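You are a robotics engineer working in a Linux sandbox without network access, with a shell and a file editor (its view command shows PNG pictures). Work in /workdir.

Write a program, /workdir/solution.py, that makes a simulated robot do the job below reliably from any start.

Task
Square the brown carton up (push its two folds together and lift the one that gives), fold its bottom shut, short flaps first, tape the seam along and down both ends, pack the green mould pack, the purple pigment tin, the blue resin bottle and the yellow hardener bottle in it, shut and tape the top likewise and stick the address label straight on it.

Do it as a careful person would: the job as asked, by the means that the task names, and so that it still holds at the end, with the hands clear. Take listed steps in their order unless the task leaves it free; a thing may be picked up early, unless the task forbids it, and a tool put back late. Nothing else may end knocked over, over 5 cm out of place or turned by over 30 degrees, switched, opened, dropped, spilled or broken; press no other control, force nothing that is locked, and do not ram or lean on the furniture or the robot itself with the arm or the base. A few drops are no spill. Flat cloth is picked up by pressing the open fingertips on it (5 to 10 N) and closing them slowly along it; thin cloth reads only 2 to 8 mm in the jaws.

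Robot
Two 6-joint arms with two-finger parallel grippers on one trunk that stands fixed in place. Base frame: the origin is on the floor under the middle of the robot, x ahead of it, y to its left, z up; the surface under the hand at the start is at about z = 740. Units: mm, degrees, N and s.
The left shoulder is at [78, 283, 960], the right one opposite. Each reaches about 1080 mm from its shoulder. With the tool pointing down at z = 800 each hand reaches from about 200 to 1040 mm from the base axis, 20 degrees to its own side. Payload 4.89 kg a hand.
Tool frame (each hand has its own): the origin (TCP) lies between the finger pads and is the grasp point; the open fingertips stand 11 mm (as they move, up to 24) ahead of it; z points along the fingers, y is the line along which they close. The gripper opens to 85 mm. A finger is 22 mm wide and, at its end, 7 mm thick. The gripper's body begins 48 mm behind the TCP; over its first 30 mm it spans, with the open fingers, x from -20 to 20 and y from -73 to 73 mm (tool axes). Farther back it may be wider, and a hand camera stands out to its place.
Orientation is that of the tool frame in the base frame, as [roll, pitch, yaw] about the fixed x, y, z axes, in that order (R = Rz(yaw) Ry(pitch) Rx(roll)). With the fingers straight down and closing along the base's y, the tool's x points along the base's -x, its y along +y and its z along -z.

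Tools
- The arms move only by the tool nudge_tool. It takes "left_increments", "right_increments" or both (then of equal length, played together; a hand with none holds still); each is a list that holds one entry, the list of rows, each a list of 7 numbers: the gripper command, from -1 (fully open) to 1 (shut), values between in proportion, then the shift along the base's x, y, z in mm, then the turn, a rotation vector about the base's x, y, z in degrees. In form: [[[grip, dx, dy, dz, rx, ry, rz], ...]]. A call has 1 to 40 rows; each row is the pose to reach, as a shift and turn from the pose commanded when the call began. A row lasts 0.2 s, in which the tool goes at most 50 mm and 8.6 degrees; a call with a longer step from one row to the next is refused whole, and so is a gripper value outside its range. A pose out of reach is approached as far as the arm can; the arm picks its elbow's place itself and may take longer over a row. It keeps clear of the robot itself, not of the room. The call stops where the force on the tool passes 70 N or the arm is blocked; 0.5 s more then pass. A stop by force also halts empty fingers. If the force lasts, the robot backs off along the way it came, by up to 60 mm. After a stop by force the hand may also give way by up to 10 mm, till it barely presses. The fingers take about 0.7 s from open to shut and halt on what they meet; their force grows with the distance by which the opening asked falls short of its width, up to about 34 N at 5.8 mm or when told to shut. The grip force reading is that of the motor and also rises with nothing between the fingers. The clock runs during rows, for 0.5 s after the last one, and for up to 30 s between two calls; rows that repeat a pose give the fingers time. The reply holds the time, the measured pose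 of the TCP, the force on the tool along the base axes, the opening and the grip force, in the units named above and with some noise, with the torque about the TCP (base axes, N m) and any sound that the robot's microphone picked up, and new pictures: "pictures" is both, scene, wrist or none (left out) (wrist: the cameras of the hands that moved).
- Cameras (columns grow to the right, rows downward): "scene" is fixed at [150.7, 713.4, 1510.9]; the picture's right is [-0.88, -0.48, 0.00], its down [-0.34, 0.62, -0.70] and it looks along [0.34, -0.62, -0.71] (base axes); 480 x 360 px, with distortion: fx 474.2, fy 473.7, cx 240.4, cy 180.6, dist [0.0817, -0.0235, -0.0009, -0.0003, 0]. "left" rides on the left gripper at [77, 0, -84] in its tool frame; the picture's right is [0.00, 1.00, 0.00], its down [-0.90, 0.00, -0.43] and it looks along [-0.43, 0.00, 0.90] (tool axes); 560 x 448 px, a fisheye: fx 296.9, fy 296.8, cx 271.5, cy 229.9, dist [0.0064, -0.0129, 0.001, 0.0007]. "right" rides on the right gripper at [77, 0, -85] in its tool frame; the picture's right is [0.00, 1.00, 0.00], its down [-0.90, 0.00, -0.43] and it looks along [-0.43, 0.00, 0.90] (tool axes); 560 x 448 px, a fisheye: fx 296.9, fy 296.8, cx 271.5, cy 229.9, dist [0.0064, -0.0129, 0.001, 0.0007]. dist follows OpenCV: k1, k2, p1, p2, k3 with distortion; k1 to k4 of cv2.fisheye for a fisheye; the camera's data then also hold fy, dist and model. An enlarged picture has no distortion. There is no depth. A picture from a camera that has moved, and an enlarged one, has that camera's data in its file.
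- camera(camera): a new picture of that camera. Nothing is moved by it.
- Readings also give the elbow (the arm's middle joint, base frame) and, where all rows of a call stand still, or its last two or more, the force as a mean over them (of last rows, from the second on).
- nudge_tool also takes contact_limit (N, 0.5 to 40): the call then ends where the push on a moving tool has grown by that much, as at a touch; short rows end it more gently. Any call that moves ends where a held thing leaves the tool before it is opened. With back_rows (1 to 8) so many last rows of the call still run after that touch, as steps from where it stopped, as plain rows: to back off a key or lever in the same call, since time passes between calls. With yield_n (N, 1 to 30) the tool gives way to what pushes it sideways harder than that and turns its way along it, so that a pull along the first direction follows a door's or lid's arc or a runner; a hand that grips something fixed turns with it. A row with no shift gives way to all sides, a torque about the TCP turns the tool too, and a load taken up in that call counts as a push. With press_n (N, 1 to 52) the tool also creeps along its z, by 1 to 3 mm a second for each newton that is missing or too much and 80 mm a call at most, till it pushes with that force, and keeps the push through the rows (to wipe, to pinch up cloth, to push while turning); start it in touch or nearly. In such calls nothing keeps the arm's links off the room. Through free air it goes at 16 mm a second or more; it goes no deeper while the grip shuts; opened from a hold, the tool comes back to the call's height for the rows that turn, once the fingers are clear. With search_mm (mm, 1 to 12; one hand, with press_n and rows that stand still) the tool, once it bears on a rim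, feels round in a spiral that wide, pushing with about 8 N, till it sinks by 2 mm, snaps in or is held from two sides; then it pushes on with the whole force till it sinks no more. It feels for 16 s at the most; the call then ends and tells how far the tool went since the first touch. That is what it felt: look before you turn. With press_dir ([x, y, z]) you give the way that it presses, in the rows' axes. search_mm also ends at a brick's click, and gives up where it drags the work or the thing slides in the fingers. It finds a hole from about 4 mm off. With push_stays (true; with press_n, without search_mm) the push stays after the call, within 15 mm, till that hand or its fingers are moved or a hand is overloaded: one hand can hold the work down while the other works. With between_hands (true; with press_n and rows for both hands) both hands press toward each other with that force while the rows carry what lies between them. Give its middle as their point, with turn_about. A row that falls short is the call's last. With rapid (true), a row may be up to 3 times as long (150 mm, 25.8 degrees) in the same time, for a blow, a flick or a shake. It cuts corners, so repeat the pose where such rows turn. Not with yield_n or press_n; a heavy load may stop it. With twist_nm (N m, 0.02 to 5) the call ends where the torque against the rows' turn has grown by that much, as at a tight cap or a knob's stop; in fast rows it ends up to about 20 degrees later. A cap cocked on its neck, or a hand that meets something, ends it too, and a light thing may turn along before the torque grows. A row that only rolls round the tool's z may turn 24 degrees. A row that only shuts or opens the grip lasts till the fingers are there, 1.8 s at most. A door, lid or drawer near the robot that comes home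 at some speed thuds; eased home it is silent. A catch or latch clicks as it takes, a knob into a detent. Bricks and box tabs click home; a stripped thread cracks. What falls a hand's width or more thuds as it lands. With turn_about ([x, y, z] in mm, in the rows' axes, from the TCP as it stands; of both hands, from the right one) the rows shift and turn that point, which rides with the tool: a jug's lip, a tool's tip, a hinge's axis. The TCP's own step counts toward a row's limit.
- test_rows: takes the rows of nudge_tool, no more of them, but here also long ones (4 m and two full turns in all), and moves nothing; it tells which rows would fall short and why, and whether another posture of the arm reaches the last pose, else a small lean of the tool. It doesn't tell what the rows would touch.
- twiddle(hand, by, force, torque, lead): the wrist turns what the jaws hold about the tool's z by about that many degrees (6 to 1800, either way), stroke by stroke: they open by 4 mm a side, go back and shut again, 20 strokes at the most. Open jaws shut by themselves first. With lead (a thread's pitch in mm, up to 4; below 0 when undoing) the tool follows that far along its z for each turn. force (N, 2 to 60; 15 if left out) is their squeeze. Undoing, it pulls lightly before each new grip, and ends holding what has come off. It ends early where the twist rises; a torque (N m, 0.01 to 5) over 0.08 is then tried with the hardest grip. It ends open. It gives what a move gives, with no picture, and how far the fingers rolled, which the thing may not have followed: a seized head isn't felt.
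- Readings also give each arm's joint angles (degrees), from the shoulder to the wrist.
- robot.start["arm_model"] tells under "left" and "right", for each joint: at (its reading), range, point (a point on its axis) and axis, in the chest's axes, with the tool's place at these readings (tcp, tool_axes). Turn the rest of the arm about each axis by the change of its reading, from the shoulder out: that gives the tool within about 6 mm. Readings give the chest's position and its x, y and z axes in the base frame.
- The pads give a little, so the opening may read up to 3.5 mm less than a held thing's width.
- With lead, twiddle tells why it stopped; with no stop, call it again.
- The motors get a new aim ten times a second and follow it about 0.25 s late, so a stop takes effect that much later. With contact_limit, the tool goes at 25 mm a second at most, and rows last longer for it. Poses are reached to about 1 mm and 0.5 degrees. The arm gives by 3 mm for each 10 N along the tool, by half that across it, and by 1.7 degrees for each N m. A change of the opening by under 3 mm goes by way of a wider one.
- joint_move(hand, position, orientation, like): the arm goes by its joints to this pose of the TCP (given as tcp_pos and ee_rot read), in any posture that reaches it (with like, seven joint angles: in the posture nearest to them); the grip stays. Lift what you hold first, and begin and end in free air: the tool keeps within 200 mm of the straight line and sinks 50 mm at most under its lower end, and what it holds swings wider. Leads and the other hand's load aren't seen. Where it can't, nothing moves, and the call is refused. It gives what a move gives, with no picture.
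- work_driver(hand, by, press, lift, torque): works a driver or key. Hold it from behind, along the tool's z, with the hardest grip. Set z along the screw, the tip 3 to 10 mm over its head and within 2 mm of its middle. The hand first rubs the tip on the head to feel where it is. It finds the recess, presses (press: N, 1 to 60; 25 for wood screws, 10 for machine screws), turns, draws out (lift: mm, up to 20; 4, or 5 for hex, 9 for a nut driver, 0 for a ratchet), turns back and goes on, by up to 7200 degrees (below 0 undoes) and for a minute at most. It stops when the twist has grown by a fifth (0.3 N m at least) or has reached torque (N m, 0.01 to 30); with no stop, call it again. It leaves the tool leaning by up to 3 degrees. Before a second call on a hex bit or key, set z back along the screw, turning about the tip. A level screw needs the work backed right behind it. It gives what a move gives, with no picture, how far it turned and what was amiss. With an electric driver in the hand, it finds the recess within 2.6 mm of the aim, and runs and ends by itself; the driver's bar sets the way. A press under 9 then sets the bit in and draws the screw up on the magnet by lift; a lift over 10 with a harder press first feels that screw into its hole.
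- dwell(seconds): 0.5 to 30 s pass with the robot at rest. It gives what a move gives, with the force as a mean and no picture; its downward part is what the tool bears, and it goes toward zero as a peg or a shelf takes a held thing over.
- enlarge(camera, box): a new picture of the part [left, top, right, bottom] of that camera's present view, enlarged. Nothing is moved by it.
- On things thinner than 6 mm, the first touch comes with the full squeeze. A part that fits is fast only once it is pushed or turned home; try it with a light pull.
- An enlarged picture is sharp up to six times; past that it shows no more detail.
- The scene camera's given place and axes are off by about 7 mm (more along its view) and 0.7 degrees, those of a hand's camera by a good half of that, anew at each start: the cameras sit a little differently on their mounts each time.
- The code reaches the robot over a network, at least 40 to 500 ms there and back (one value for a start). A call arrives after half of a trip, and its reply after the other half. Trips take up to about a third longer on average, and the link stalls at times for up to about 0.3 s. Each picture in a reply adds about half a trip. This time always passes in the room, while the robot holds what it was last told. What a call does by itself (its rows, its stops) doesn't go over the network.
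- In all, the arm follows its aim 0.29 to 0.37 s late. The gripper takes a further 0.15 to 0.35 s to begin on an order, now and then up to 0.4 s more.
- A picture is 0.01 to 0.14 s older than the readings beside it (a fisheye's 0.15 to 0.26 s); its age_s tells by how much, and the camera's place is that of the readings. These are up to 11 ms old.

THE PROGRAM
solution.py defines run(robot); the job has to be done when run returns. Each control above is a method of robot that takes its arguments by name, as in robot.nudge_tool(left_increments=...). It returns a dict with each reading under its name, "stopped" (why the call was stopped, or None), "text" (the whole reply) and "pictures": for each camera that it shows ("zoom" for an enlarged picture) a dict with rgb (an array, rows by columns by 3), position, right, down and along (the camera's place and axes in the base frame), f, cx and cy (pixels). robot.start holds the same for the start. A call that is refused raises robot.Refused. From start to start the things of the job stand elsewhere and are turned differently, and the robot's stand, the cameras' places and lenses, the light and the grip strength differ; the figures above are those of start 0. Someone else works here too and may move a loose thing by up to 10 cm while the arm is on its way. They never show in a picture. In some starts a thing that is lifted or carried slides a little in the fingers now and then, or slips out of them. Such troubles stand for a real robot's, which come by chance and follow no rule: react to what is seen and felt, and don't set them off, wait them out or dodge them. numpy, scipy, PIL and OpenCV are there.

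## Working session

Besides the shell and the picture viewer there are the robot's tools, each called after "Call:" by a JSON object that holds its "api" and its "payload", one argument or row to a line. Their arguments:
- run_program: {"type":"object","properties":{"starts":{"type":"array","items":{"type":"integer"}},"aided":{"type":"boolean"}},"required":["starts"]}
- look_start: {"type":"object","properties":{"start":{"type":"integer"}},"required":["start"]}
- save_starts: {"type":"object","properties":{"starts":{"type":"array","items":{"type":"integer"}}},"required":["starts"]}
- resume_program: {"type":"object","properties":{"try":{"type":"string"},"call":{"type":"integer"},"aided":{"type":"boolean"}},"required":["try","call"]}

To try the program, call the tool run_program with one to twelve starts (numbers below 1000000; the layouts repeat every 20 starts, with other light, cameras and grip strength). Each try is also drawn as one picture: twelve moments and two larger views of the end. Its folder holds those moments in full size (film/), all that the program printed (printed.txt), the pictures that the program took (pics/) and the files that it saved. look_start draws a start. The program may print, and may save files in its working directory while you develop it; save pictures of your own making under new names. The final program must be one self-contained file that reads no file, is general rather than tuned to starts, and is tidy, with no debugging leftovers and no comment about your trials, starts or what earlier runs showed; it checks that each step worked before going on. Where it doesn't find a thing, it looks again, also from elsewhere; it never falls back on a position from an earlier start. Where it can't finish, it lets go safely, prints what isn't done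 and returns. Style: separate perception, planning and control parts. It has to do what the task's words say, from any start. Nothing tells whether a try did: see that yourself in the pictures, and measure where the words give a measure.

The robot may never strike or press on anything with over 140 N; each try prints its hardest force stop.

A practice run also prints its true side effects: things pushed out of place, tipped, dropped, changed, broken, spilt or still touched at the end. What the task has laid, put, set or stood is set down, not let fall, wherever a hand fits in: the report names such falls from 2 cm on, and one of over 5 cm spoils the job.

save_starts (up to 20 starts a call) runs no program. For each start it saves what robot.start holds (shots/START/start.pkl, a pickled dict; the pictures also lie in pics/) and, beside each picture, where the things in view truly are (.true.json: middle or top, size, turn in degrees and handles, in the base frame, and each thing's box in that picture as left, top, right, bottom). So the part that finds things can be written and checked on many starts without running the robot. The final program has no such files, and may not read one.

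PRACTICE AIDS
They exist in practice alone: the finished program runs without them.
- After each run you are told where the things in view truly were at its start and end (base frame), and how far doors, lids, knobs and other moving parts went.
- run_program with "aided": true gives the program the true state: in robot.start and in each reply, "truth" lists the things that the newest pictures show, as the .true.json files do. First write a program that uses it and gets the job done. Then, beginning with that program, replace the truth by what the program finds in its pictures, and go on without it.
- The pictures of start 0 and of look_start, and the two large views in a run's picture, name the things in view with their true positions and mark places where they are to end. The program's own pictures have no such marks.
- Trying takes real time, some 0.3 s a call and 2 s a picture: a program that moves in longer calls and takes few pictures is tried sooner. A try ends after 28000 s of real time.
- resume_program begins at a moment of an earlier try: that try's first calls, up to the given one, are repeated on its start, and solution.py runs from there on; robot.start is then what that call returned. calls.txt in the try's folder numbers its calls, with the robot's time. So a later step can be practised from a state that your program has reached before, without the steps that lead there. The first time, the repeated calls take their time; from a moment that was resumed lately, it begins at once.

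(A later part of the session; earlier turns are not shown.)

View /workdir/v/b.png

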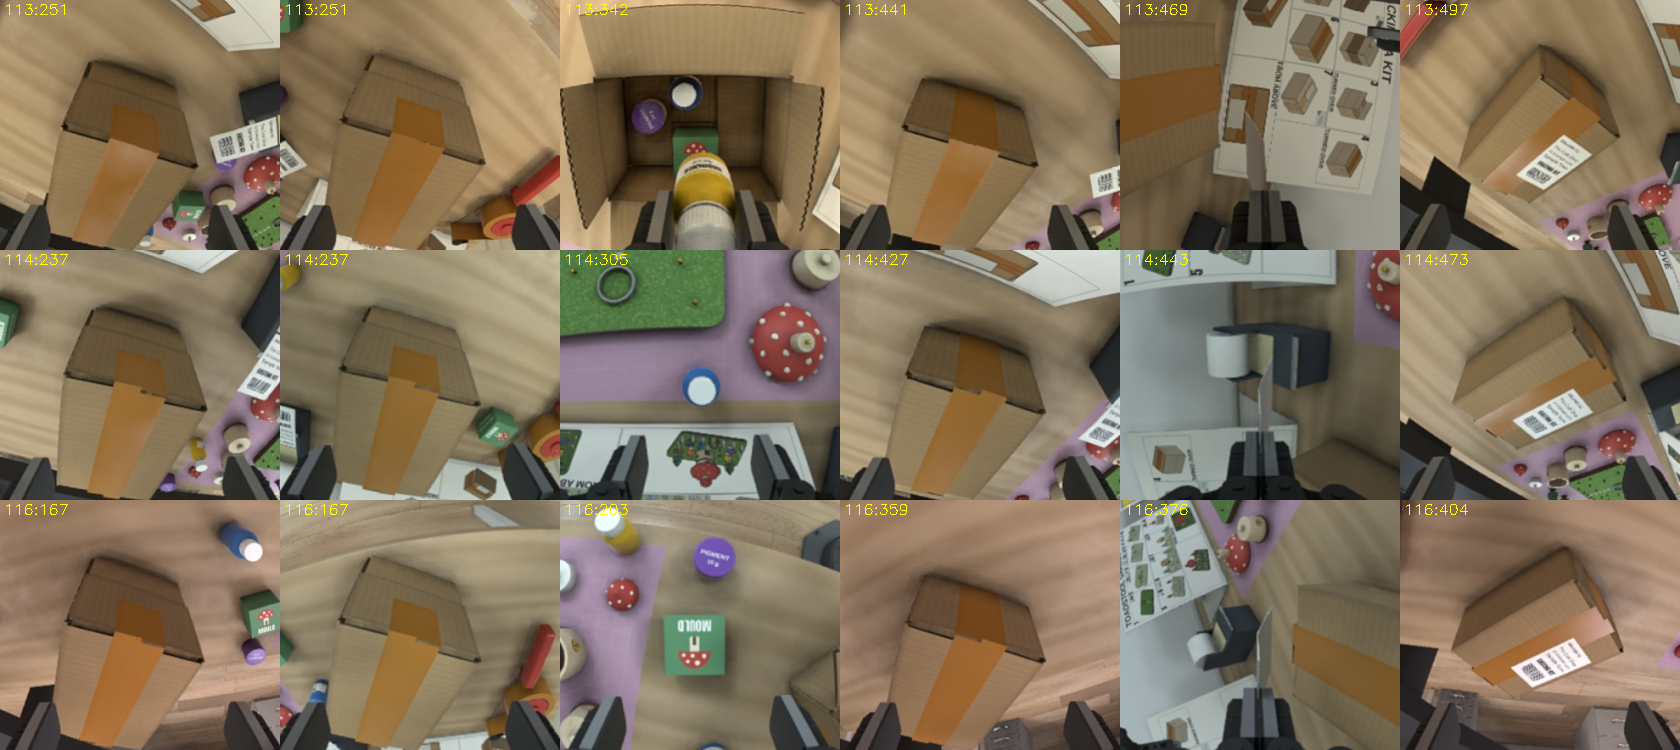

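View /workdir/runs/066_start115/film.png

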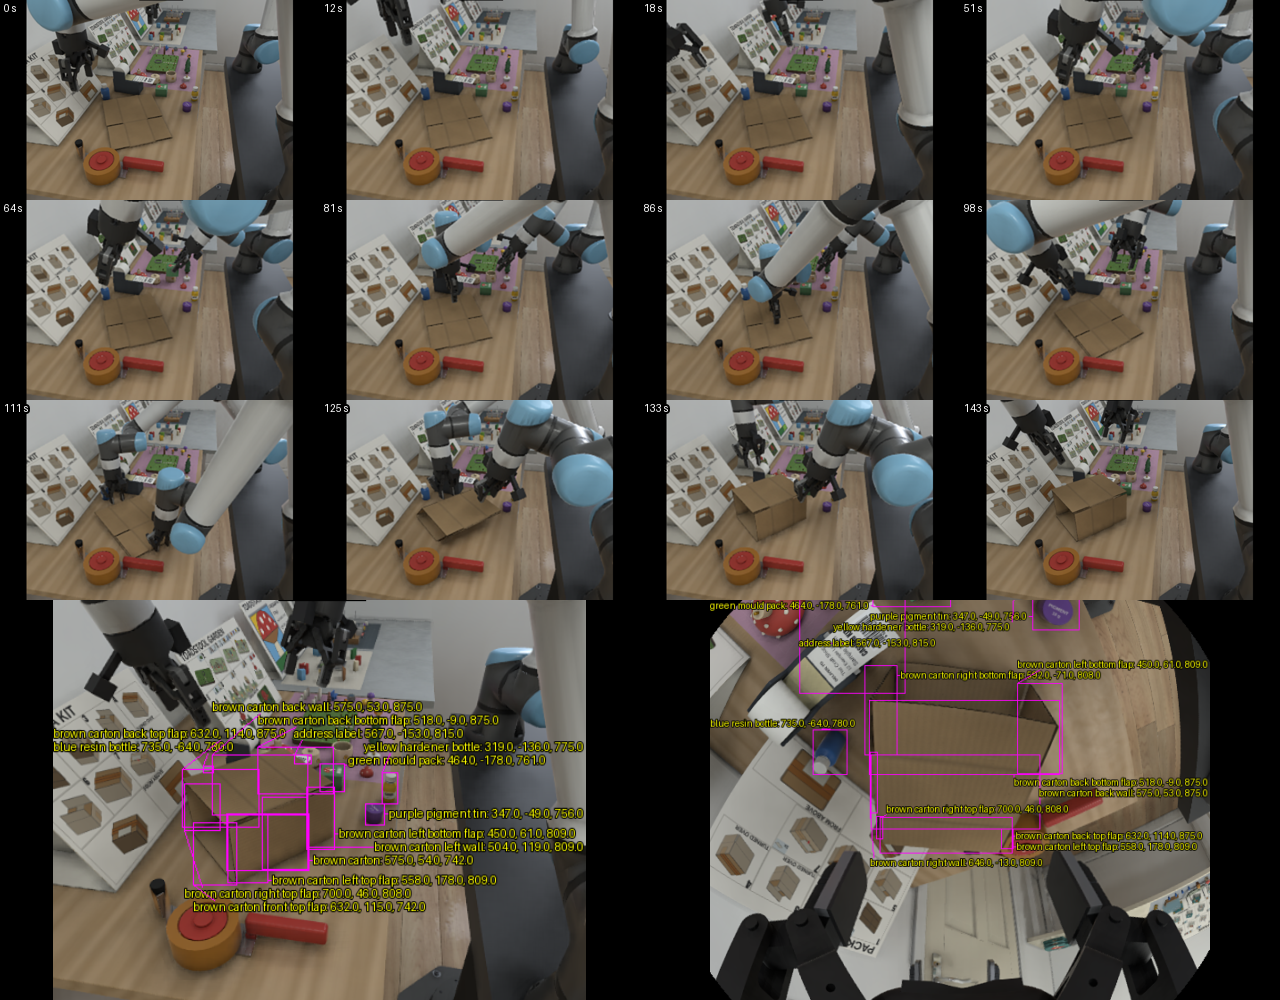

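```bash
cd /workdir && ls && wc -l base.py eyes.py plan.py work.py && grep -n "^def \|^class " plan.py work.py | head -200
```

```text
__pycache__
bak055
bak066
base.py
build.py
dev.py
e1.py
ed.py
ends.py
eyes.py
fake.py
fz.sh
good_055.py
good_064.py
good_066.py
lg.sh
m.py
o1.txt
o2.txt
old
pics
plan.py
proof.py
runs
shots
sn.py
sol_collect.py
sol_dev.py
sol_drop.py
sol_res.py
solution.py
start0
sv.py
t1.py
t2.py
t3.py
t4.py
t5.py
t6.py
t7.py
t8.py
t9.py
tb.py
v
work.py
   534 base.py
   673 eyes.py
   909 plan.py
   903 work.py
  3019 total
plan.py:12:def densify(paths, step, angle):
plan.py:23:class Motion:
plan.py:57:def roomiest(motions, obstacles, enough=ROOMY):
plan.py:63:class Series(list):
plan.py:83:def sparing(planner):
plan.py:91:def thin_out(paths, step=47.0, angle=8.3):
plan.py:100:def joint_line(hand, start, end):
plan.py:107:def straight_line(hand, start, end):
plan.py:111:def bowed_line(hand, start, end):
plan.py:116:def plan_travel(starts, goals, openings, loads, obstacles):
plan.py:135:def plan_trip(starts, goals, openings, loads, obstacles, together):
plan.py:156:def plan_rest(hand, present, busy, obstacles):
plan.py:165:def viewpoint(eye, target, facing, above=8):
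plan.py:174:def plan_survey(shift):
plan.py:186:def plan_look(hand, target, bearing, obstacles, reaches=(230, 170, 110), rise=290):
plan.py:195:def plan_end_looks(carton, obstacles):
plan.py:200:def joined(looks):
plan.py:215:def squaring(flat, holder, lifter, height):
plan.py:251:def plan_squaring(flat, obstacles, height=0.0):
plan.py:256:def squared(flat):
plan.py:261:def plan_drag(point, opening, balls, start, goal, obstacles):
plan.py:275:def plan_flat_drag(flat, goal, obstacles):
plan.py:279:def slides_freely(balls, start, goal, obstacles):
plan.py:285:def plan_flat_place(bench, enough=8):
plan.py:304:class Carry:
plan.py:341:def room_at_ends(carries, obstacles):
plan.py:348:def plan_carry(start, goal, obstacles):
plan.py:364:def plan_shift(bench, room_there):
plan.py:381:def plan_carries(start, routes, obstacles):
plan.py:394:def plan_standing_up(tube, spot, obstacles):
plan.py:412:def plan_turning_over(carton, spot, obstacles):
plan.py:422:def flap_push(carton, wall, angle, reach, tilt, opening, gap=0):
plan.py:431:def folding(carton, left):
plan.py:452:def plan_folding(carton, kind, obstacles):
plan.py:456:def splaying(carton):
plan.py:473:def gun_pose(carton, x, z, tilt):
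plan.py:479:def tape_route(first, last):
plan.py:498:def holding(carton, x, pitch, yaw):
plan.py:504:def plan_taping(carton, grip, obstacles):
plan.py:531:def tipped(gun, angle):
plan.py:537:def pivoting(gun, grip, angles):
plan.py:542:def plan_gun_pick(gun, obstacles):
plan.py:560:def rolled(gun, angle):
plan.py:565:class EndGrip:
plan.py:591:def plan_gun_laying(hold, home, bench, obstacles):
plan.py:617:def plan_gun_lift(hold, gun, obstacles):
plan.py:636:def plan_gun_fetch(home, bench, obstacles):
plan.py:648:def plan_gun_drag(bench, obstacles):
plan.py:680:def goods_grip(item, tilt):
plan.py:685:def picking(item, foot, hand, tilt, slope, shift=0):
plan.py:699:def plan_pick(item, foot, grips, obstacles, hands=HANDS):
plan.py:709:def plan_packing_pick(item, foot, obstacles):
plan.py:713:def plan_parking_pick(item, foot, obstacles, hands=HANDS):
plan.py:719:def plan_put(item, bench, hand, yaws=(0, 180)):
plan.py:744:def plan_parking(item, pick, bench, spot, busy):
plan.py:770:def pinching(slope, roll):
plan.py:775:def plan_peeling(label, obstacles):
plan.py:797:def label_place(carton, side):
plan.py:801:def dab(place, x, z, pitch, yaw):
plan.py:805:def plan_labelling(carton, roll, obstacles, seat=Frame()):
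plan.py:826:def plan_smoothing(carton, side, obstacles):
plan.py:839:def bottom_up(spot, upper=OPEN):
plan.py:843:def upright(spot, upper=OPEN):
plan.py:847:def closing_steps(bench, carton):
plan.py:856:def steps_before_packing(bench, bottom_spot, top_spot):
plan.py:862:def steps_at_top_spot(bench, spot):
plan.py:868:def plan_spot(bench, steps_at, wish):
plan.py:897:def plan_spots(bench):
plan.py:903:def plan_making_up(bench, flat, spot):
work.py:7:class Lost(Failed):
work.py:11:class Cramped(Failed):
work.py:15:class Arms:
work.py:145:class Roller:
work.py:198:class Lookout:
work.py:373:class Job:
work.py:893:def run(robot):
```

```bash
cd /workdir; cat ed.py; cat tb.py; cat fz.sh
```

```text
def sub(f,a,b,n=1):
    s=open(f).read(); assert s.count(a)>=1,(f,a); assert n==0 or s.count(a)==n,(f,a,s.count(a)); open(f,'w').write(s.replace(a,b))
def between(f,a,b,new):
    s=open(f).read(); assert s.count(a)==1,(a,s.count(a)); i=s.index(a); j=s.index(b,i+1) if b else len(s); open(f,'w').write(s[:i]+new+s[j:])
from plan import *
import glob,json,time,pickle
np.set_printoptions(precision=1,suppress=True,linewidth=170)
def layout(s):
    T={}
    for f in glob.glob(f'/workdir/shots/{s%20}/pics/*.true.json'):
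        for t in json.load(open(f))['things']: T[t['name']]=t
    for f in glob.glob(f'/workdir/runs/043_start{s%20}/survey.pkl'):
        for r in pickle.load(open(f,'rb')):
            for t in r.get('truth') or []: T[t['name']]=t
    return T
def true_bench(s):
    T=layout(s); i=T['brown carton inside']; F=on_table(*i['top'][:2],i['yaw']+90)@Frame((45,-62,0))
    g=T['red tape gun']; gun=Frame(g['centre'],rz(g['yaw'])); l=T['address label']; label=on_table(*l['centre'][:2],l['yaw']+90)
    goods={it:on_table(*T[it.name]['centre'][:2],T[it.name]['yaw']) for it in GOODS}
    fixed=feeder_blocks(label); pts=[b.corners() for b in fixed+gun_blocks(gun)+[flat_block(F)]+[it.block(f) for it,f in goods.items()]]
    T.setdefault('carton leaflet',dict(centre=[800,150,873],yaw=-90,size=[420,193,265]))
    for n,t in T.items():
        if 'leaflet' in n:
            f=on_table(*t['centre'][:2],wrap(t['yaw']+90,180))@Frame((-103,0,0)); fixed+=leaflet_blocks(f); pts.append(f@[(0,210,0),(0,-210,0)])
        elif len(t.get('size',()))==3 and not any(w in n for w in ('brown','label','gun','pack','tin','bottle')):
            fixed.append(Block(Frame(t['centre'],rz(t['yaw'])),t['size'],min(t['size'][:2])/2*('base' not in n))); pts.append(fixed[-1].corners())
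    return Bench(fixed,ConvexHull(np.vstack(pts)[:,:2]).equations,F,gun,label,goods)
def why(m,ob):
    o=[]
    for h,s in m.sweeps.items():
        body=s.links(3)[:,:sum(LINK_BALLS[3:])+5]; lim=np.minimum(s.q-JOINT_LOW,JOINT_HIGH-s.q); k=np.unravel_index(lim.argmin(),lim.shape)
        o.append('%s lim%.0f(j%d@%d/%d) self%.0f fore%.0f trunk%.0f table%.0f'%(h[0],5*lim.min(),k[1],k[0],len(lim),2*(ball_gap(s.links(0,3),s.links(6)).min()-24),ball_gap(s.links(4,5),s.links(8)).min()-10,s.gaps([TRUNK]).min(),(body[...,2]-body[...,3]).min()-750))
    if len(m.sweeps)==2: o.append('mutual%.0f'%ball_gap(*[s.balls for s in m.sweeps.values()]).min())
    d=[b.distance(m.balls[:,:3])-m.balls[:,3] for b in ob]; k=int(np.argmin([x.min() for x in d]))
    o.append('ob %.0f %s ball %s'%(d[k].min(),(2*ob[k].half).round() if hasattr(ob[k],'half') else 'clutter',m.balls[d[k].argmin()].round()))
    return ' | '.join(o)
cat "$@" | python3 -c "
import sys,re
ok=[]
for l in sys.stdin:
    l=l.strip(); ev=' '.join(re.findall(r'FALL\(\w+|FETCH\w+|DRAG|SHIFT(?:None)?|CRAMPED\S+',l)).replace('FALL(','').replace('FETCH','f')
    if 'FAILED' in l: print(l.split()[0],' '.join(re.findall(r'(?:FALL|MOVED)\((?:flat|over|edge|gun|car)[^)]*\)',l)),ev,l[l.index('FAILED'):][:170])
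    elif l[:1].isdigit(): ok.append(l.split()[0]+(':'+ev if re.search('DRAG|SHIFT|CRAMP',ev) else ''))
    else: print(l[:200])
print(len(ok),'ok;',', '.join(o for o in ok if ':' in o))"
```

```bash
cd /workdir && sed -n 1,420p plan.py
```

```text
from base import *

# ================================================================ planning: room for the arms

ROOMY, TIGHT = 20.0, 6.0
SLACK = 5.0  # by how much the balls and blocks overstate the true shapes
RESTS = {hand: [Frame((x, y * SIDE[hand], z), DOWN) for x, y, z in ((480, 330, 1100), (450, 480, 1100), (420, 620, 1100), (520, 260, 1250),
                                                                    (330, 760, 1100), (150, 860, 1100))] for hand in HANDS}
RESTING = {hand: [Sweep(hand, [pose], 85) for pose in RESTS[hand][::-1]] for hand in HANDS}


def densify(paths, step, angle):
    """Waypoints of one or both hands, filled in evenly and in step."""
    dense = {hand: [path[0]] for hand, path in paths.items()}
    for k in range(1, len(next(iter(paths.values())))):
        count = max(max(d / step, a / angle) for d, a in (path[k - 1].apart(path[k]) for path in paths.values()))
        count = max(1, int(np.ceil(count - 1e-6)))
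        for hand, path in paths.items():
            dense[hand] += [path[k - 1].toward(path[k], i / count) for i in range(1, count)] + [path[k]]
    return dense


class Motion:
    """Waypoints of one or both hands in named stages, with the jaws' openings and what the hands carry."""

    def __init__(self, openings, loads=None, **stages):
        self.openings, self.loads, self.stages = openings, loads or {}, stages
        self.paths = {hand: [pose for stage in stages.values() for pose in stage[hand]] for hand in openings}
        self.start = {hand: path[0] for hand, path in self.paths.items()}
        self.freight = np.zeros((0, 4))

    def __getitem__(self, stage):
        return self.stages[stage]

    def sweeps(self):
        dense = densify(self.paths, 40, 15)
        return {hand: Sweep(hand, path, self.openings[hand], self.loads.get(hand)) for hand, path in dense.items()}

    def ease(self):
        """The room that the robot leaves itself. An idle arm is taken to be as far out of the way as it can."""
        sweeps, hand = self.sweeps.values(), next(iter(self.sweeps))
        if any(sweep.jumps for sweep in sweeps):
            return -1000.0
        others = [self.sweeps[OTHER[hand]]] if len(sweeps) == 2 else RESTING[OTHER[hand]]
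        return 2 * min(*(sweep.ease().min() for sweep in sweeps), best_of(others, lambda other: arm_gap(self.sweeps[hand], other), 23)[1])

    @property
    def balls(self):
        return np.vstack([sweep.links(2).reshape(-1, 4) for sweep in self.sweeps.values()] + [self.freight])

    def room(self, obstacles):
        return balls_to(self.balls, obstacles, min(self.ease, 45)) if self.ease > -SLACK else self.ease


def roomiest(motions, obstacles, enough=ROOMY):
    motion, room = best_of(motions, lambda motion: motion.room(obstacles), enough)
    motion.margin = room
    return motion


class Series(list):
    """Motions that follow one another."""

    @property
    def margin(self):
        return min(motion.margin for motion in self)

    @property
    def balls(self):
        return np.vstack([motion.balls for motion in self])

    @property
    def start(self):
        return self[0].start

    @property
    def openings(self):
        return self[0].openings


def sparing(planner):
    """A plan that keeps clear of the goods if there is room for one, else one that takes no notice of them.

    A planner's arguments name the things that it may disregard."""
    plan = planner()
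    return plan if plan.margin >= 12 else max(plan, planner(*GOODS), key=lambda option: option.margin)


def thin_out(paths, step=47.0, angle=8.3):
    """Resamples paths evenly, leaving out their start."""
    count = len(next(iter(paths.values())))
    lengths = [max(max(d / step, a / angle) for d, a in (path[k].apart(path[k + 1]) for path in paths.values())) for k in range(count - 1)]
    marks = np.concatenate([[0], np.cumsum(np.maximum(lengths, 1e-6))])
    places = np.interp(np.linspace(0, marks[-1], int(marks[-1]) + 2), marks, np.arange(count)).clip(0, count - 1 - 1e-9)[1:]
    return {hand: [path[int(s)].toward(path[int(s) + 1], s % 1) for s in places] for hand, path in paths.items()}


def joint_line(hand, start, end):
    """Poses along a straight line in joint space."""
    q0, q1 = (joints_for(hand, pose.p, pose.R) for pose in (start, end))
    p, R, _ = arm_at(hand, q0 + (q1 - q0) * np.linspace(0, 1, 13)[1:-1, None])
    return [start, *map(Frame, p, R), end]


def straight_line(hand, start, end):
    return [start.toward(end, part) for part in np.linspace(0, 1, 13)]


def bowed_line(hand, start, end):
    """A line that is drawn in toward the robot."""
    return [start.toward(end, part) - 220 * sin(180 * part) * X for part in np.linspace(0, 1, 13)]


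def plan_travel(starts, goals, openings, loads, obstacles):
    """A way through free air; a hand without a goal stands still. Returns None if there is none."""
    def motion(paths):
        count = len(next(iter(paths.values())))
        return Motion(openings, loads, way={hand: paths.get(hand, [starts[hand]] * count) for hand in HANDS})

    first, last = (motion({hand: [poses[hand]] for hand in goals}) for poses in (starts, goals))
    if last.ease <= 0:
        return None
    wanted = min(32.0, first.room(obstacles), last.room(obstacles)) - 2
    rises = ((0, 0), (60, 60), (0, 120), (120, 0), (140, 140), (0, 240), (240, 0), (240, 240))
    for lines in ((straight_line, joint_line), (bowed_line,)):
        way = roomiest((motion({hand: [starts[hand], *line(hand, starts[hand] + rise * Z, goal + fall * Z), goal] for hand, goal in goals.items()})
                        for rise, fall in rises for line in lines), obstacles, wanted)
        if way.margin >= min(wanted, 10.0):
            return thin_out({hand: way.paths[hand] for hand in goals})
    return None


def plan_trip(starts, goals, openings, loads, obstacles, together):
    """Ways that bring hands to their goals: both at once, or else in turn, or else by way of poses at the sides.

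    Rather an empty hand goes round than a laden one."""
    trips = [[goals]] * together + [[{hand: goals[hand]} for hand in order] for order in itertools.permutations(goals) if len(goals) > 1 or not together]
    for sides in zip(*(RESTS[hand][2:] for hand in HANDS)):
        wide = dict(zip(HANDS, sides))
        trips += [[{hand: wide[hand]}, {OTHER[hand]: goals[OTHER[hand]]}, {hand: goals.get(hand, wide[hand])}] for hand in HANDS if OTHER[hand] in goals]
        trips += [[wide, goals]] + [[{hand: wide[hand]}, {OTHER[hand]: wide[OTHER[hand]]}, goals] for hand in HANDS]
    for trip in sorted(trips, key=lambda trip: sum(hand in loads for leg in trip for hand in leg)):
        ways, poses = [], dict(starts)
        for leg in trip:
            ways.append(plan_travel(poses, leg, openings, loads, obstacles))
            poses.update(leg)
            if ways[-1] is None:
                break
        else:
            return ways
    raise Failed("there is no free way for the hands")


def plan_rest(hand, present, busy, obstacles):
    """A pose in which a hand is out of the way of the other's motions; its present one if that will do."""
    def room(pose):
        sweep = Sweep(hand, [pose], 85)
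        return min(sweep.gaps(obstacles)[0] + 50, ball_gap(sweep.links(2), busy.balls[None])[0], 2 * arm_gap(sweep, busy.sweeps[OTHER[hand]]))

    return best_of([present, *RESTS[hand]], room, 90)[0]


def viewpoint(eye, target, facing, above=8):
    """Tool pose that puts the hand's camera at `eye`, with the target a little above the picture's middle.

    `facing` is the heading from the camera toward the fingers."""
    along, ahead = unit(target - eye), level(facing)
    right = unit(np.cross(ahead + Z * dot(ahead, along), along))
    return Frame(eye, np.column_stack([right, np.cross(along, right), along]) @ rx(-above)) @ EYE.inverse()


def plan_survey(shift):
    """Poses from which the two hands look over the whole bench."""
    stations = (((330, 270, 1230), (520, 200), 0), ((560, 420, 1220), (600, 130), -70), ((680, 300, 1230), (560, 180), -130),
                ((620, 400, 1180), (620, 250), -20), ((470, 50, 1160), (470, 50), -20), ((420, 330, 1160), (760, 220), 10))

    def pose(hand, eye, target, facing):
        mirror = vec(1, SIDE[hand], 1)
        return viewpoint((eye + shift) * mirror, vec(*target, TABLE) * mirror, facing * SIDE[hand])

    return [{"left": pose("left", *stations[i]), "right": pose("right", *stations[j])} for i, j in enumerate((0, 1, 2, 4, 3, 5))]


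def plan_look(hand, target, bearing, obstacles, reaches=(230, 170, 110), rise=290):
    """A pose from which a hand looks down on a point, from about a bearing."""
    def pose(bearing, reach, twist):
        return viewpoint(target + reach * level(bearing) + rise * Z, target, bearing + 180 + twist)

    return roomiest((Motion({hand: 85}, view={hand: [pose(bearing + off, reach, twist)]})
                     for reach in reaches for off in (0, 12, -12, 25, -25) for twist in (0, 30, -30)), obstacles, 40)


def plan_end_looks(carton, obstacles):
    """Looks of the left hand at the carton's far end and of the right hand at its near end."""
    return [plan_look(hand, carton.wall(wall) @ (25 * Z), carton.wall(wall).yaw + 20, obstacles, (140, 115, 90), 200) for hand, wall in zip(HANDS, (0, 2))]


def joined(looks):
    """The looks for which there is room, as one if the hands can take them at the same time."""
    looks = [look for look in looks if look.margin > TIGHT]
    if len(looks) < 2:
        return looks
    both = Motion(dict.fromkeys(HANDS, 85), view={hand: path for look in looks for hand, path in look.paths.items()})
    return [both] if both.ease > TIGHT else looks


# ================================================================ planning: making up the carton


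SLIDE = 125.0  # how far the carton slides toward the lifting hand as it opens


def squaring(flat, holder, lifter, height):
    """One hand backs the fold that stays down, the other squeezes the rising fold and lifts it past upright."""
    def hold(y, z, tilt=8):
        return flat @ fingertip(vec(0, STAYING_FOLD + y, z + 0.6), rz(90) @ leaning(tilt), 40, -1)

    def lift(y, z):
        return flat @ fingertip(vec(0, RISING_FOLD + y, z + 0.6 + height * np.interp(z, (20, 60), (1, 0))), rz(90) @ leaning(-8), 40, 1)

    def arc(angle, radius, lead=0):
        return lift(130 - SLIDE * (1 - cos(min(angle, 90))) - radius * cos(angle) + lead, 4 + radius * sin(angle))

    def backing(angle, squeeze):
        tilt = np.interp(angle, (55, 107), (8, 42))
        z = 0.6 + 22 * sin(tilt) + np.interp(angle, (60, 100), (0, 4))
        wall = (z - 4) / np.tan(np.radians(angle)) if angle > 65 else 0
        return hold(1 - SLIDE * (1 - cos(min(angle, 90))) - squeeze + np.interp(angle, (60, 90), (0, 2)) - wall, z, tilt)

    def rising(steps):
        return {holder: [backing(*step) for step in steps],
                lifter: [arc(angle, np.interp(angle, (30, 70, 90, 107), (134, 132, 130, 129)), squeeze) for angle, squeeze in steps]}

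    last, out = backing(107, 0), flat.R[:, 1]
    aside = Frame(last.p + 130 * out + 220 * Z, hold(0, 0, 25).R)
    motion = Motion({holder: 40, lifter: 40},
                    down={holder: [hold(9, 100), hold(9, 14)], lifter: [lift(-9, 100), lift(-9, 14)]},
                    squeeze={holder: [hold(y, 3.6) for y in (9, 1, -11)], lifter: [lift(y, 8) for y in (-9, -1, 11)]},
                    open=rising([(8, 11), (14, 10), (20, 7), (30, 3)]),
                    rise=rising([(40, 1)] + [(angle, 0) for angle in (50, 60, 70, 80, 90, 99, 107)]),
                    hand_over={holder: [last, last + 7 * out + 14 * Z, last + 30 * out + 70 * Z, aside], lifter: [arc(110, 128, 1)] * 4},
                    over={holder: [aside] * 3, lifter: [arc(116, 129, 4), arc(123, 130, 8), arc(129, 131, 10)]},
                    press={holder: [aside], lifter: [arc(142, 131, 10)]},
                    back={holder: [aside] * 6, lifter: [arc(125, 131, 8), arc(115, 132, 6), arc(105, 133, 4), arc(95, 135, 2), arc(88, 150), arc(88, 190)]})
    motion.holder, motion.lifter, motion.freight = holder, lifter, squared(flat).hull().balls(4) + (0, 0, 0, -4)
    return motion


def plan_squaring(flat, obstacles, height=0.0):
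    """`height` raises the place at which the lifting fingers meet their fold."""
    return roomiest((squaring(flat, hand, OTHER[hand], height) for hand in HANDS), obstacles)


def squared(flat):
    """The carton as it lies after squaring, described from its bottom."""
    return Carton(flat @ Frame((0, 78 - SLIDE, HALF[LONG] + BOARD), ry(-90) @ rz(90)))


def plan_drag(point, opening, balls, start, goal, obstacles):
    """The fingertips of one hand press on a point of a thing, which has the shape of some balls, and slide it."""
    places = [start.toward(goal, part) @ start.inverse() for part in (0.25, 0.5, 0.75, 1)]

    def dragging(hand, yaw):
        grip = fingertip(point, rz(start.yaw + yaw) @ DOWN, opening)
        motion = Motion({hand: opening}, down={hand: [grip + 110 * Z, grip + 12 * Z]},
                        slide={hand: [place @ grip for place in places]}, up={hand: [places[-1] @ grip + 110 * Z]})
        motion.hand, motion.goal, motion.freight = hand, goal, np.vstack([carried(place @ start, balls) for place in places[1:]])
        return motion

    return roomiest((dragging(hand, yaw) for hand in HANDS for yaw in (0, 90, -90, 180)), obstacles)


def plan_flat_drag(flat, goal, obstacles):
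    return plan_drag(flat.p + 9 * Z, 85, flat_block(Frame()).balls(2), flat, goal, obstacles)


def slides_freely(balls, start, goal, obstacles):
    """Whether a thing keeps clear of obstacles on its way, or at least comes no nearer to them."""
    first, *gaps = (balls_to(carried(start.toward(goal, part), balls), obstacles) for part in (0, 0.3, 0.6, 1))
    return min(gaps) >= min(first - 1, 10)


def plan_flat_place(bench, enough=8):
    """The flat carton's place if it can be squared and taken up there, or else the nearest such place to which it can slide."""
    obstacles, rim = bench.obstacles("carton", *GOODS), flat_block(Frame()).balls(2)

    def room(goal):
        if not slides_freely(rim, bench.flat, goal, obstacles):
            return -np.inf
        margin = plan_squaring(goal, obstacles).margin
        if margin < TIGHT or not bench.supports(goal @ patch((-60, 60), (-150, 150), 0)):
            return min(margin, 0)
        return min(margin, plan_carry(squared(goal), squared(goal), obstacles).margin)

    if room(bench.flat) >= enough:
        return bench.flat
    moves = itertools.product(range(-90, 91, 15), range(-90, 91, 15), (0, -12, 12, -24, 24))
    moves = sorted(moves, key=lambda move: np.hypot(*move[:2]) + 3 * abs(move[2]))
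    return best_of((moved(bench.flat, move) for move in moves[:400]), room, 18)[0]


class Carry:
    """Both hands squeeze a pair of walls, the left one `wall`, and carry the carton to a new pose."""

    def __init__(self, start, goal, wall, pitch, tilt):
        self.start, self.goal, self.grip = start, goal, Frame(start.frame.p, rz(start.wall(wall).yaw - 90))
        self.end = goal.frame @ start.frame.inverse() @ self.grip
        self.yaw = wrap(heading(self.end.R[:, 1]) - heading(self.grip.R[:, 1]))
        self.roll = rotvec(self.grip.R.T @ rz(-self.yaw) @ self.end.R)[1]
        self.sides = {hand: Frame(R=ry(pitch - self.roll / 2) @ rz(90 * SIDE[hand])) for hand in HANDS}
        self.touch = fingertip(X * (HALF[wall % 2] + BOARD), leaning(tilt), 60, -1)

    @property
    def squares(self):
        """Whether the fingertips lie across the carton's folds, so that the squeeze keeps it square."""
        return abs(dot((self.grip @ self.sides["left"]).R[:, 1], self.start.frame.R[:, 2])) < cos(17)

    def hands(self, *steps):
        """The hands' poses for poses of the carton, each with the gap to its walls."""
        return {hand: [pose @ side @ (self.touch + gap * X) for pose, gap in steps] for hand, side in self.sides.items()}

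    def motion(self, height):
        grip, end, hands = self.grip, self.end, self.hands
        hull = self.start.hull()
        hull = Block(grip.inverse() @ hull.frame, 2 * hull.half)
        corners, balls = hull.corners(), hull.balls(6)

        def aloft(part):
            R = rz(self.yaw * part) @ grip.R @ ry(self.roll * part)
            return Frame((*(grip.p + (end.p - grip.p) * part)[:2], max(height, TABLE + 14 - (corners @ R[2]).min())), R)

        flight = [aloft(part) for part in np.linspace(0, 1, 10)] + [end + 6 * Z]
        motion = Motion({hand: 60 for hand in HANDS}, near=hands((grip + 90 * Z, 35), (grip, 16)), squeeze=hands((grip, -3.5)),
                        carry=hands(*((pose, -3.5) for pose in flight)), off=hands((end, 16)), away=hands((end + 110 * Z, 40)))
        motion.freight, motion.goal = np.vstack([carried(pose, balls) for pose in flight[::2]]), self.goal
        return motion


def room_at_ends(carries, obstacles):
    """For each of some carries, the room that the hands have where they take hold and where they let go."""
    ends = [carry.hands((carry.grip, 16), (carry.end, 16)) for carry in carries]
    sweeps = [Sweep(hand, [pose for end in ends for pose in end[hand]], 60) for hand in HANDS]
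    return np.min([np.minimum(2 * sweep.ease(), sweep.gaps(obstacles, ROOMY + 5)) for sweep in sweeps], 0).reshape(-1, 2).min(1)


def plan_carry(start, goal, obstacles):
    """The best carry by a pair of walls that are upright at both its ends."""
    walls = [k for k in range(0, 4, 2 if start.gapes else 1)
             if max(abs(carton.wall(k).R[2, 0]) for carton in (start, goal)) < 0.5 and start.wall(k).R[1, 0] > -0.5]
    walls.sort(key=lambda k: -start.wall(k).R[1, 0] - goal.wall(k).R[1, 0])
    carries = [Carry(start, goal, wall, pitch, tilt) for tilt in (25, 35) for wall in walls for pitch in (10, 0, 20, -8, -15, -22, 30)]
    carries = [carry for carry in carries if carry.squares]
    best = None
    for room, carry in sorted(zip(room_at_ends(carries, obstacles), carries), key=lambda option: -option[0]):
        if best and (best.margin >= min(room - 1, ROOMY) or room < 0):
            break
        motion = roomiest(map(carry.motion, (0, 900, 955) if room > 0 else (0,)), obstacles, min(room - 1, ROOMY))
        best = motion if best is None or motion.margin > best.margin else best
    return best


def plan_shift(bench, room_there):
    """The nearest place to which the carton can be carried and at which `room_there` gives a good margin, or None."""
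    start, obstacles = bench.carton, bench.obstacles("carton")

    def room(goal):
        if not bench.supports(goal.frame @ patch((-90, 90), (-60, 60))) or balls_to(goal.hull().balls(), obstacles) < 5:
            return -np.inf
        bench.put_carton(goal)
        margin = room_there()
        bench.put_carton(start)
        return min(margin, plan_carry(start, goal, obstacles).margin) if margin > 0 else margin

    moves = sorted(itertools.product(range(-120, 121, 20), range(-120, 121, 20), (0,)), key=lambda move: np.hypot(*move[:2]))
    goal, margin = best_of((start.changed(frame=moved(start.frame, move)) for move in moves[1:]), room, 14, 60)
    return goal if margin > 2 else None


def plan_carries(start, routes, obstacles):
    """The carries along the best of several series of places."""
    def carries(route):
        series = Series()
        for before, after in zip([start, *route], route):
            series.append(plan_carry(before, after, obstacles))
            if series.margin < 0:
                break
        return series

    return best_of(map(carries, routes), lambda series: series.margin, 15)[0]


def plan_standing_up(tube, spot, obstacles):
    """The carries by which the squared carton comes to stand bottom up at the work spot."""
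    def standing(place, yaw):
        return Carton(on_table(*place[:2], yaw)).set_down()

    def lying(place, yaw):
        return tube.changed(frame=Frame((*place[:2], tube.frame.p[2]), rz(yaw - tube.frame.yaw) @ tube.frame.R))

    side, here = np.sign(sin(tube.frame.yaw)), tube.frame.p
    ends = [standing(spot.p, spot.yaw + half) for half in (0, 180)]
    middles = [(place, side * 90 + yaw) for place in (spot.p, (spot.p + here) / 2, here) for yaw in (0, -20, 20)]
    routes = [[end] for end in ends if abs(wrap(end.frame.yaw - tube.frame.yaw)) < 35]
    routes += [[standing(*middle), end] for middle in middles for end in ends if abs(wrap(middle[1] - tube.frame.yaw)) < 60]
    routes += [[standing(place, yaw), standing(place, yaw + 0.6 * wrap(end.frame.yaw - yaw)), end] for place, yaw in middles[::3] for end in ends]
    routes += [[lying(*middle), standing(*middle), end] for middle in middles[:3] for end in ends]
    return plan_carries(tube, routes, obstacles)


def plan_turning_over(carton, spot, obstacles):
    """The two quarter turns that bring the carton's other end up at a spot."""
    start = on_table(*carton.frame.p[:2], carton.frame.yaw)

    def route(way, ahead):
        return [carton.changed(frame=start.toward(spot, part) @ Frame(X * shift, ry(180 * way * part))).set_down() for part, shift in ((0.5, ahead), (1, 0))]

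    return plan_carries(carton, (route(way, ahead) for way in (1, -1) for ahead in (25, 0, 55, -30)), obstacles)
```

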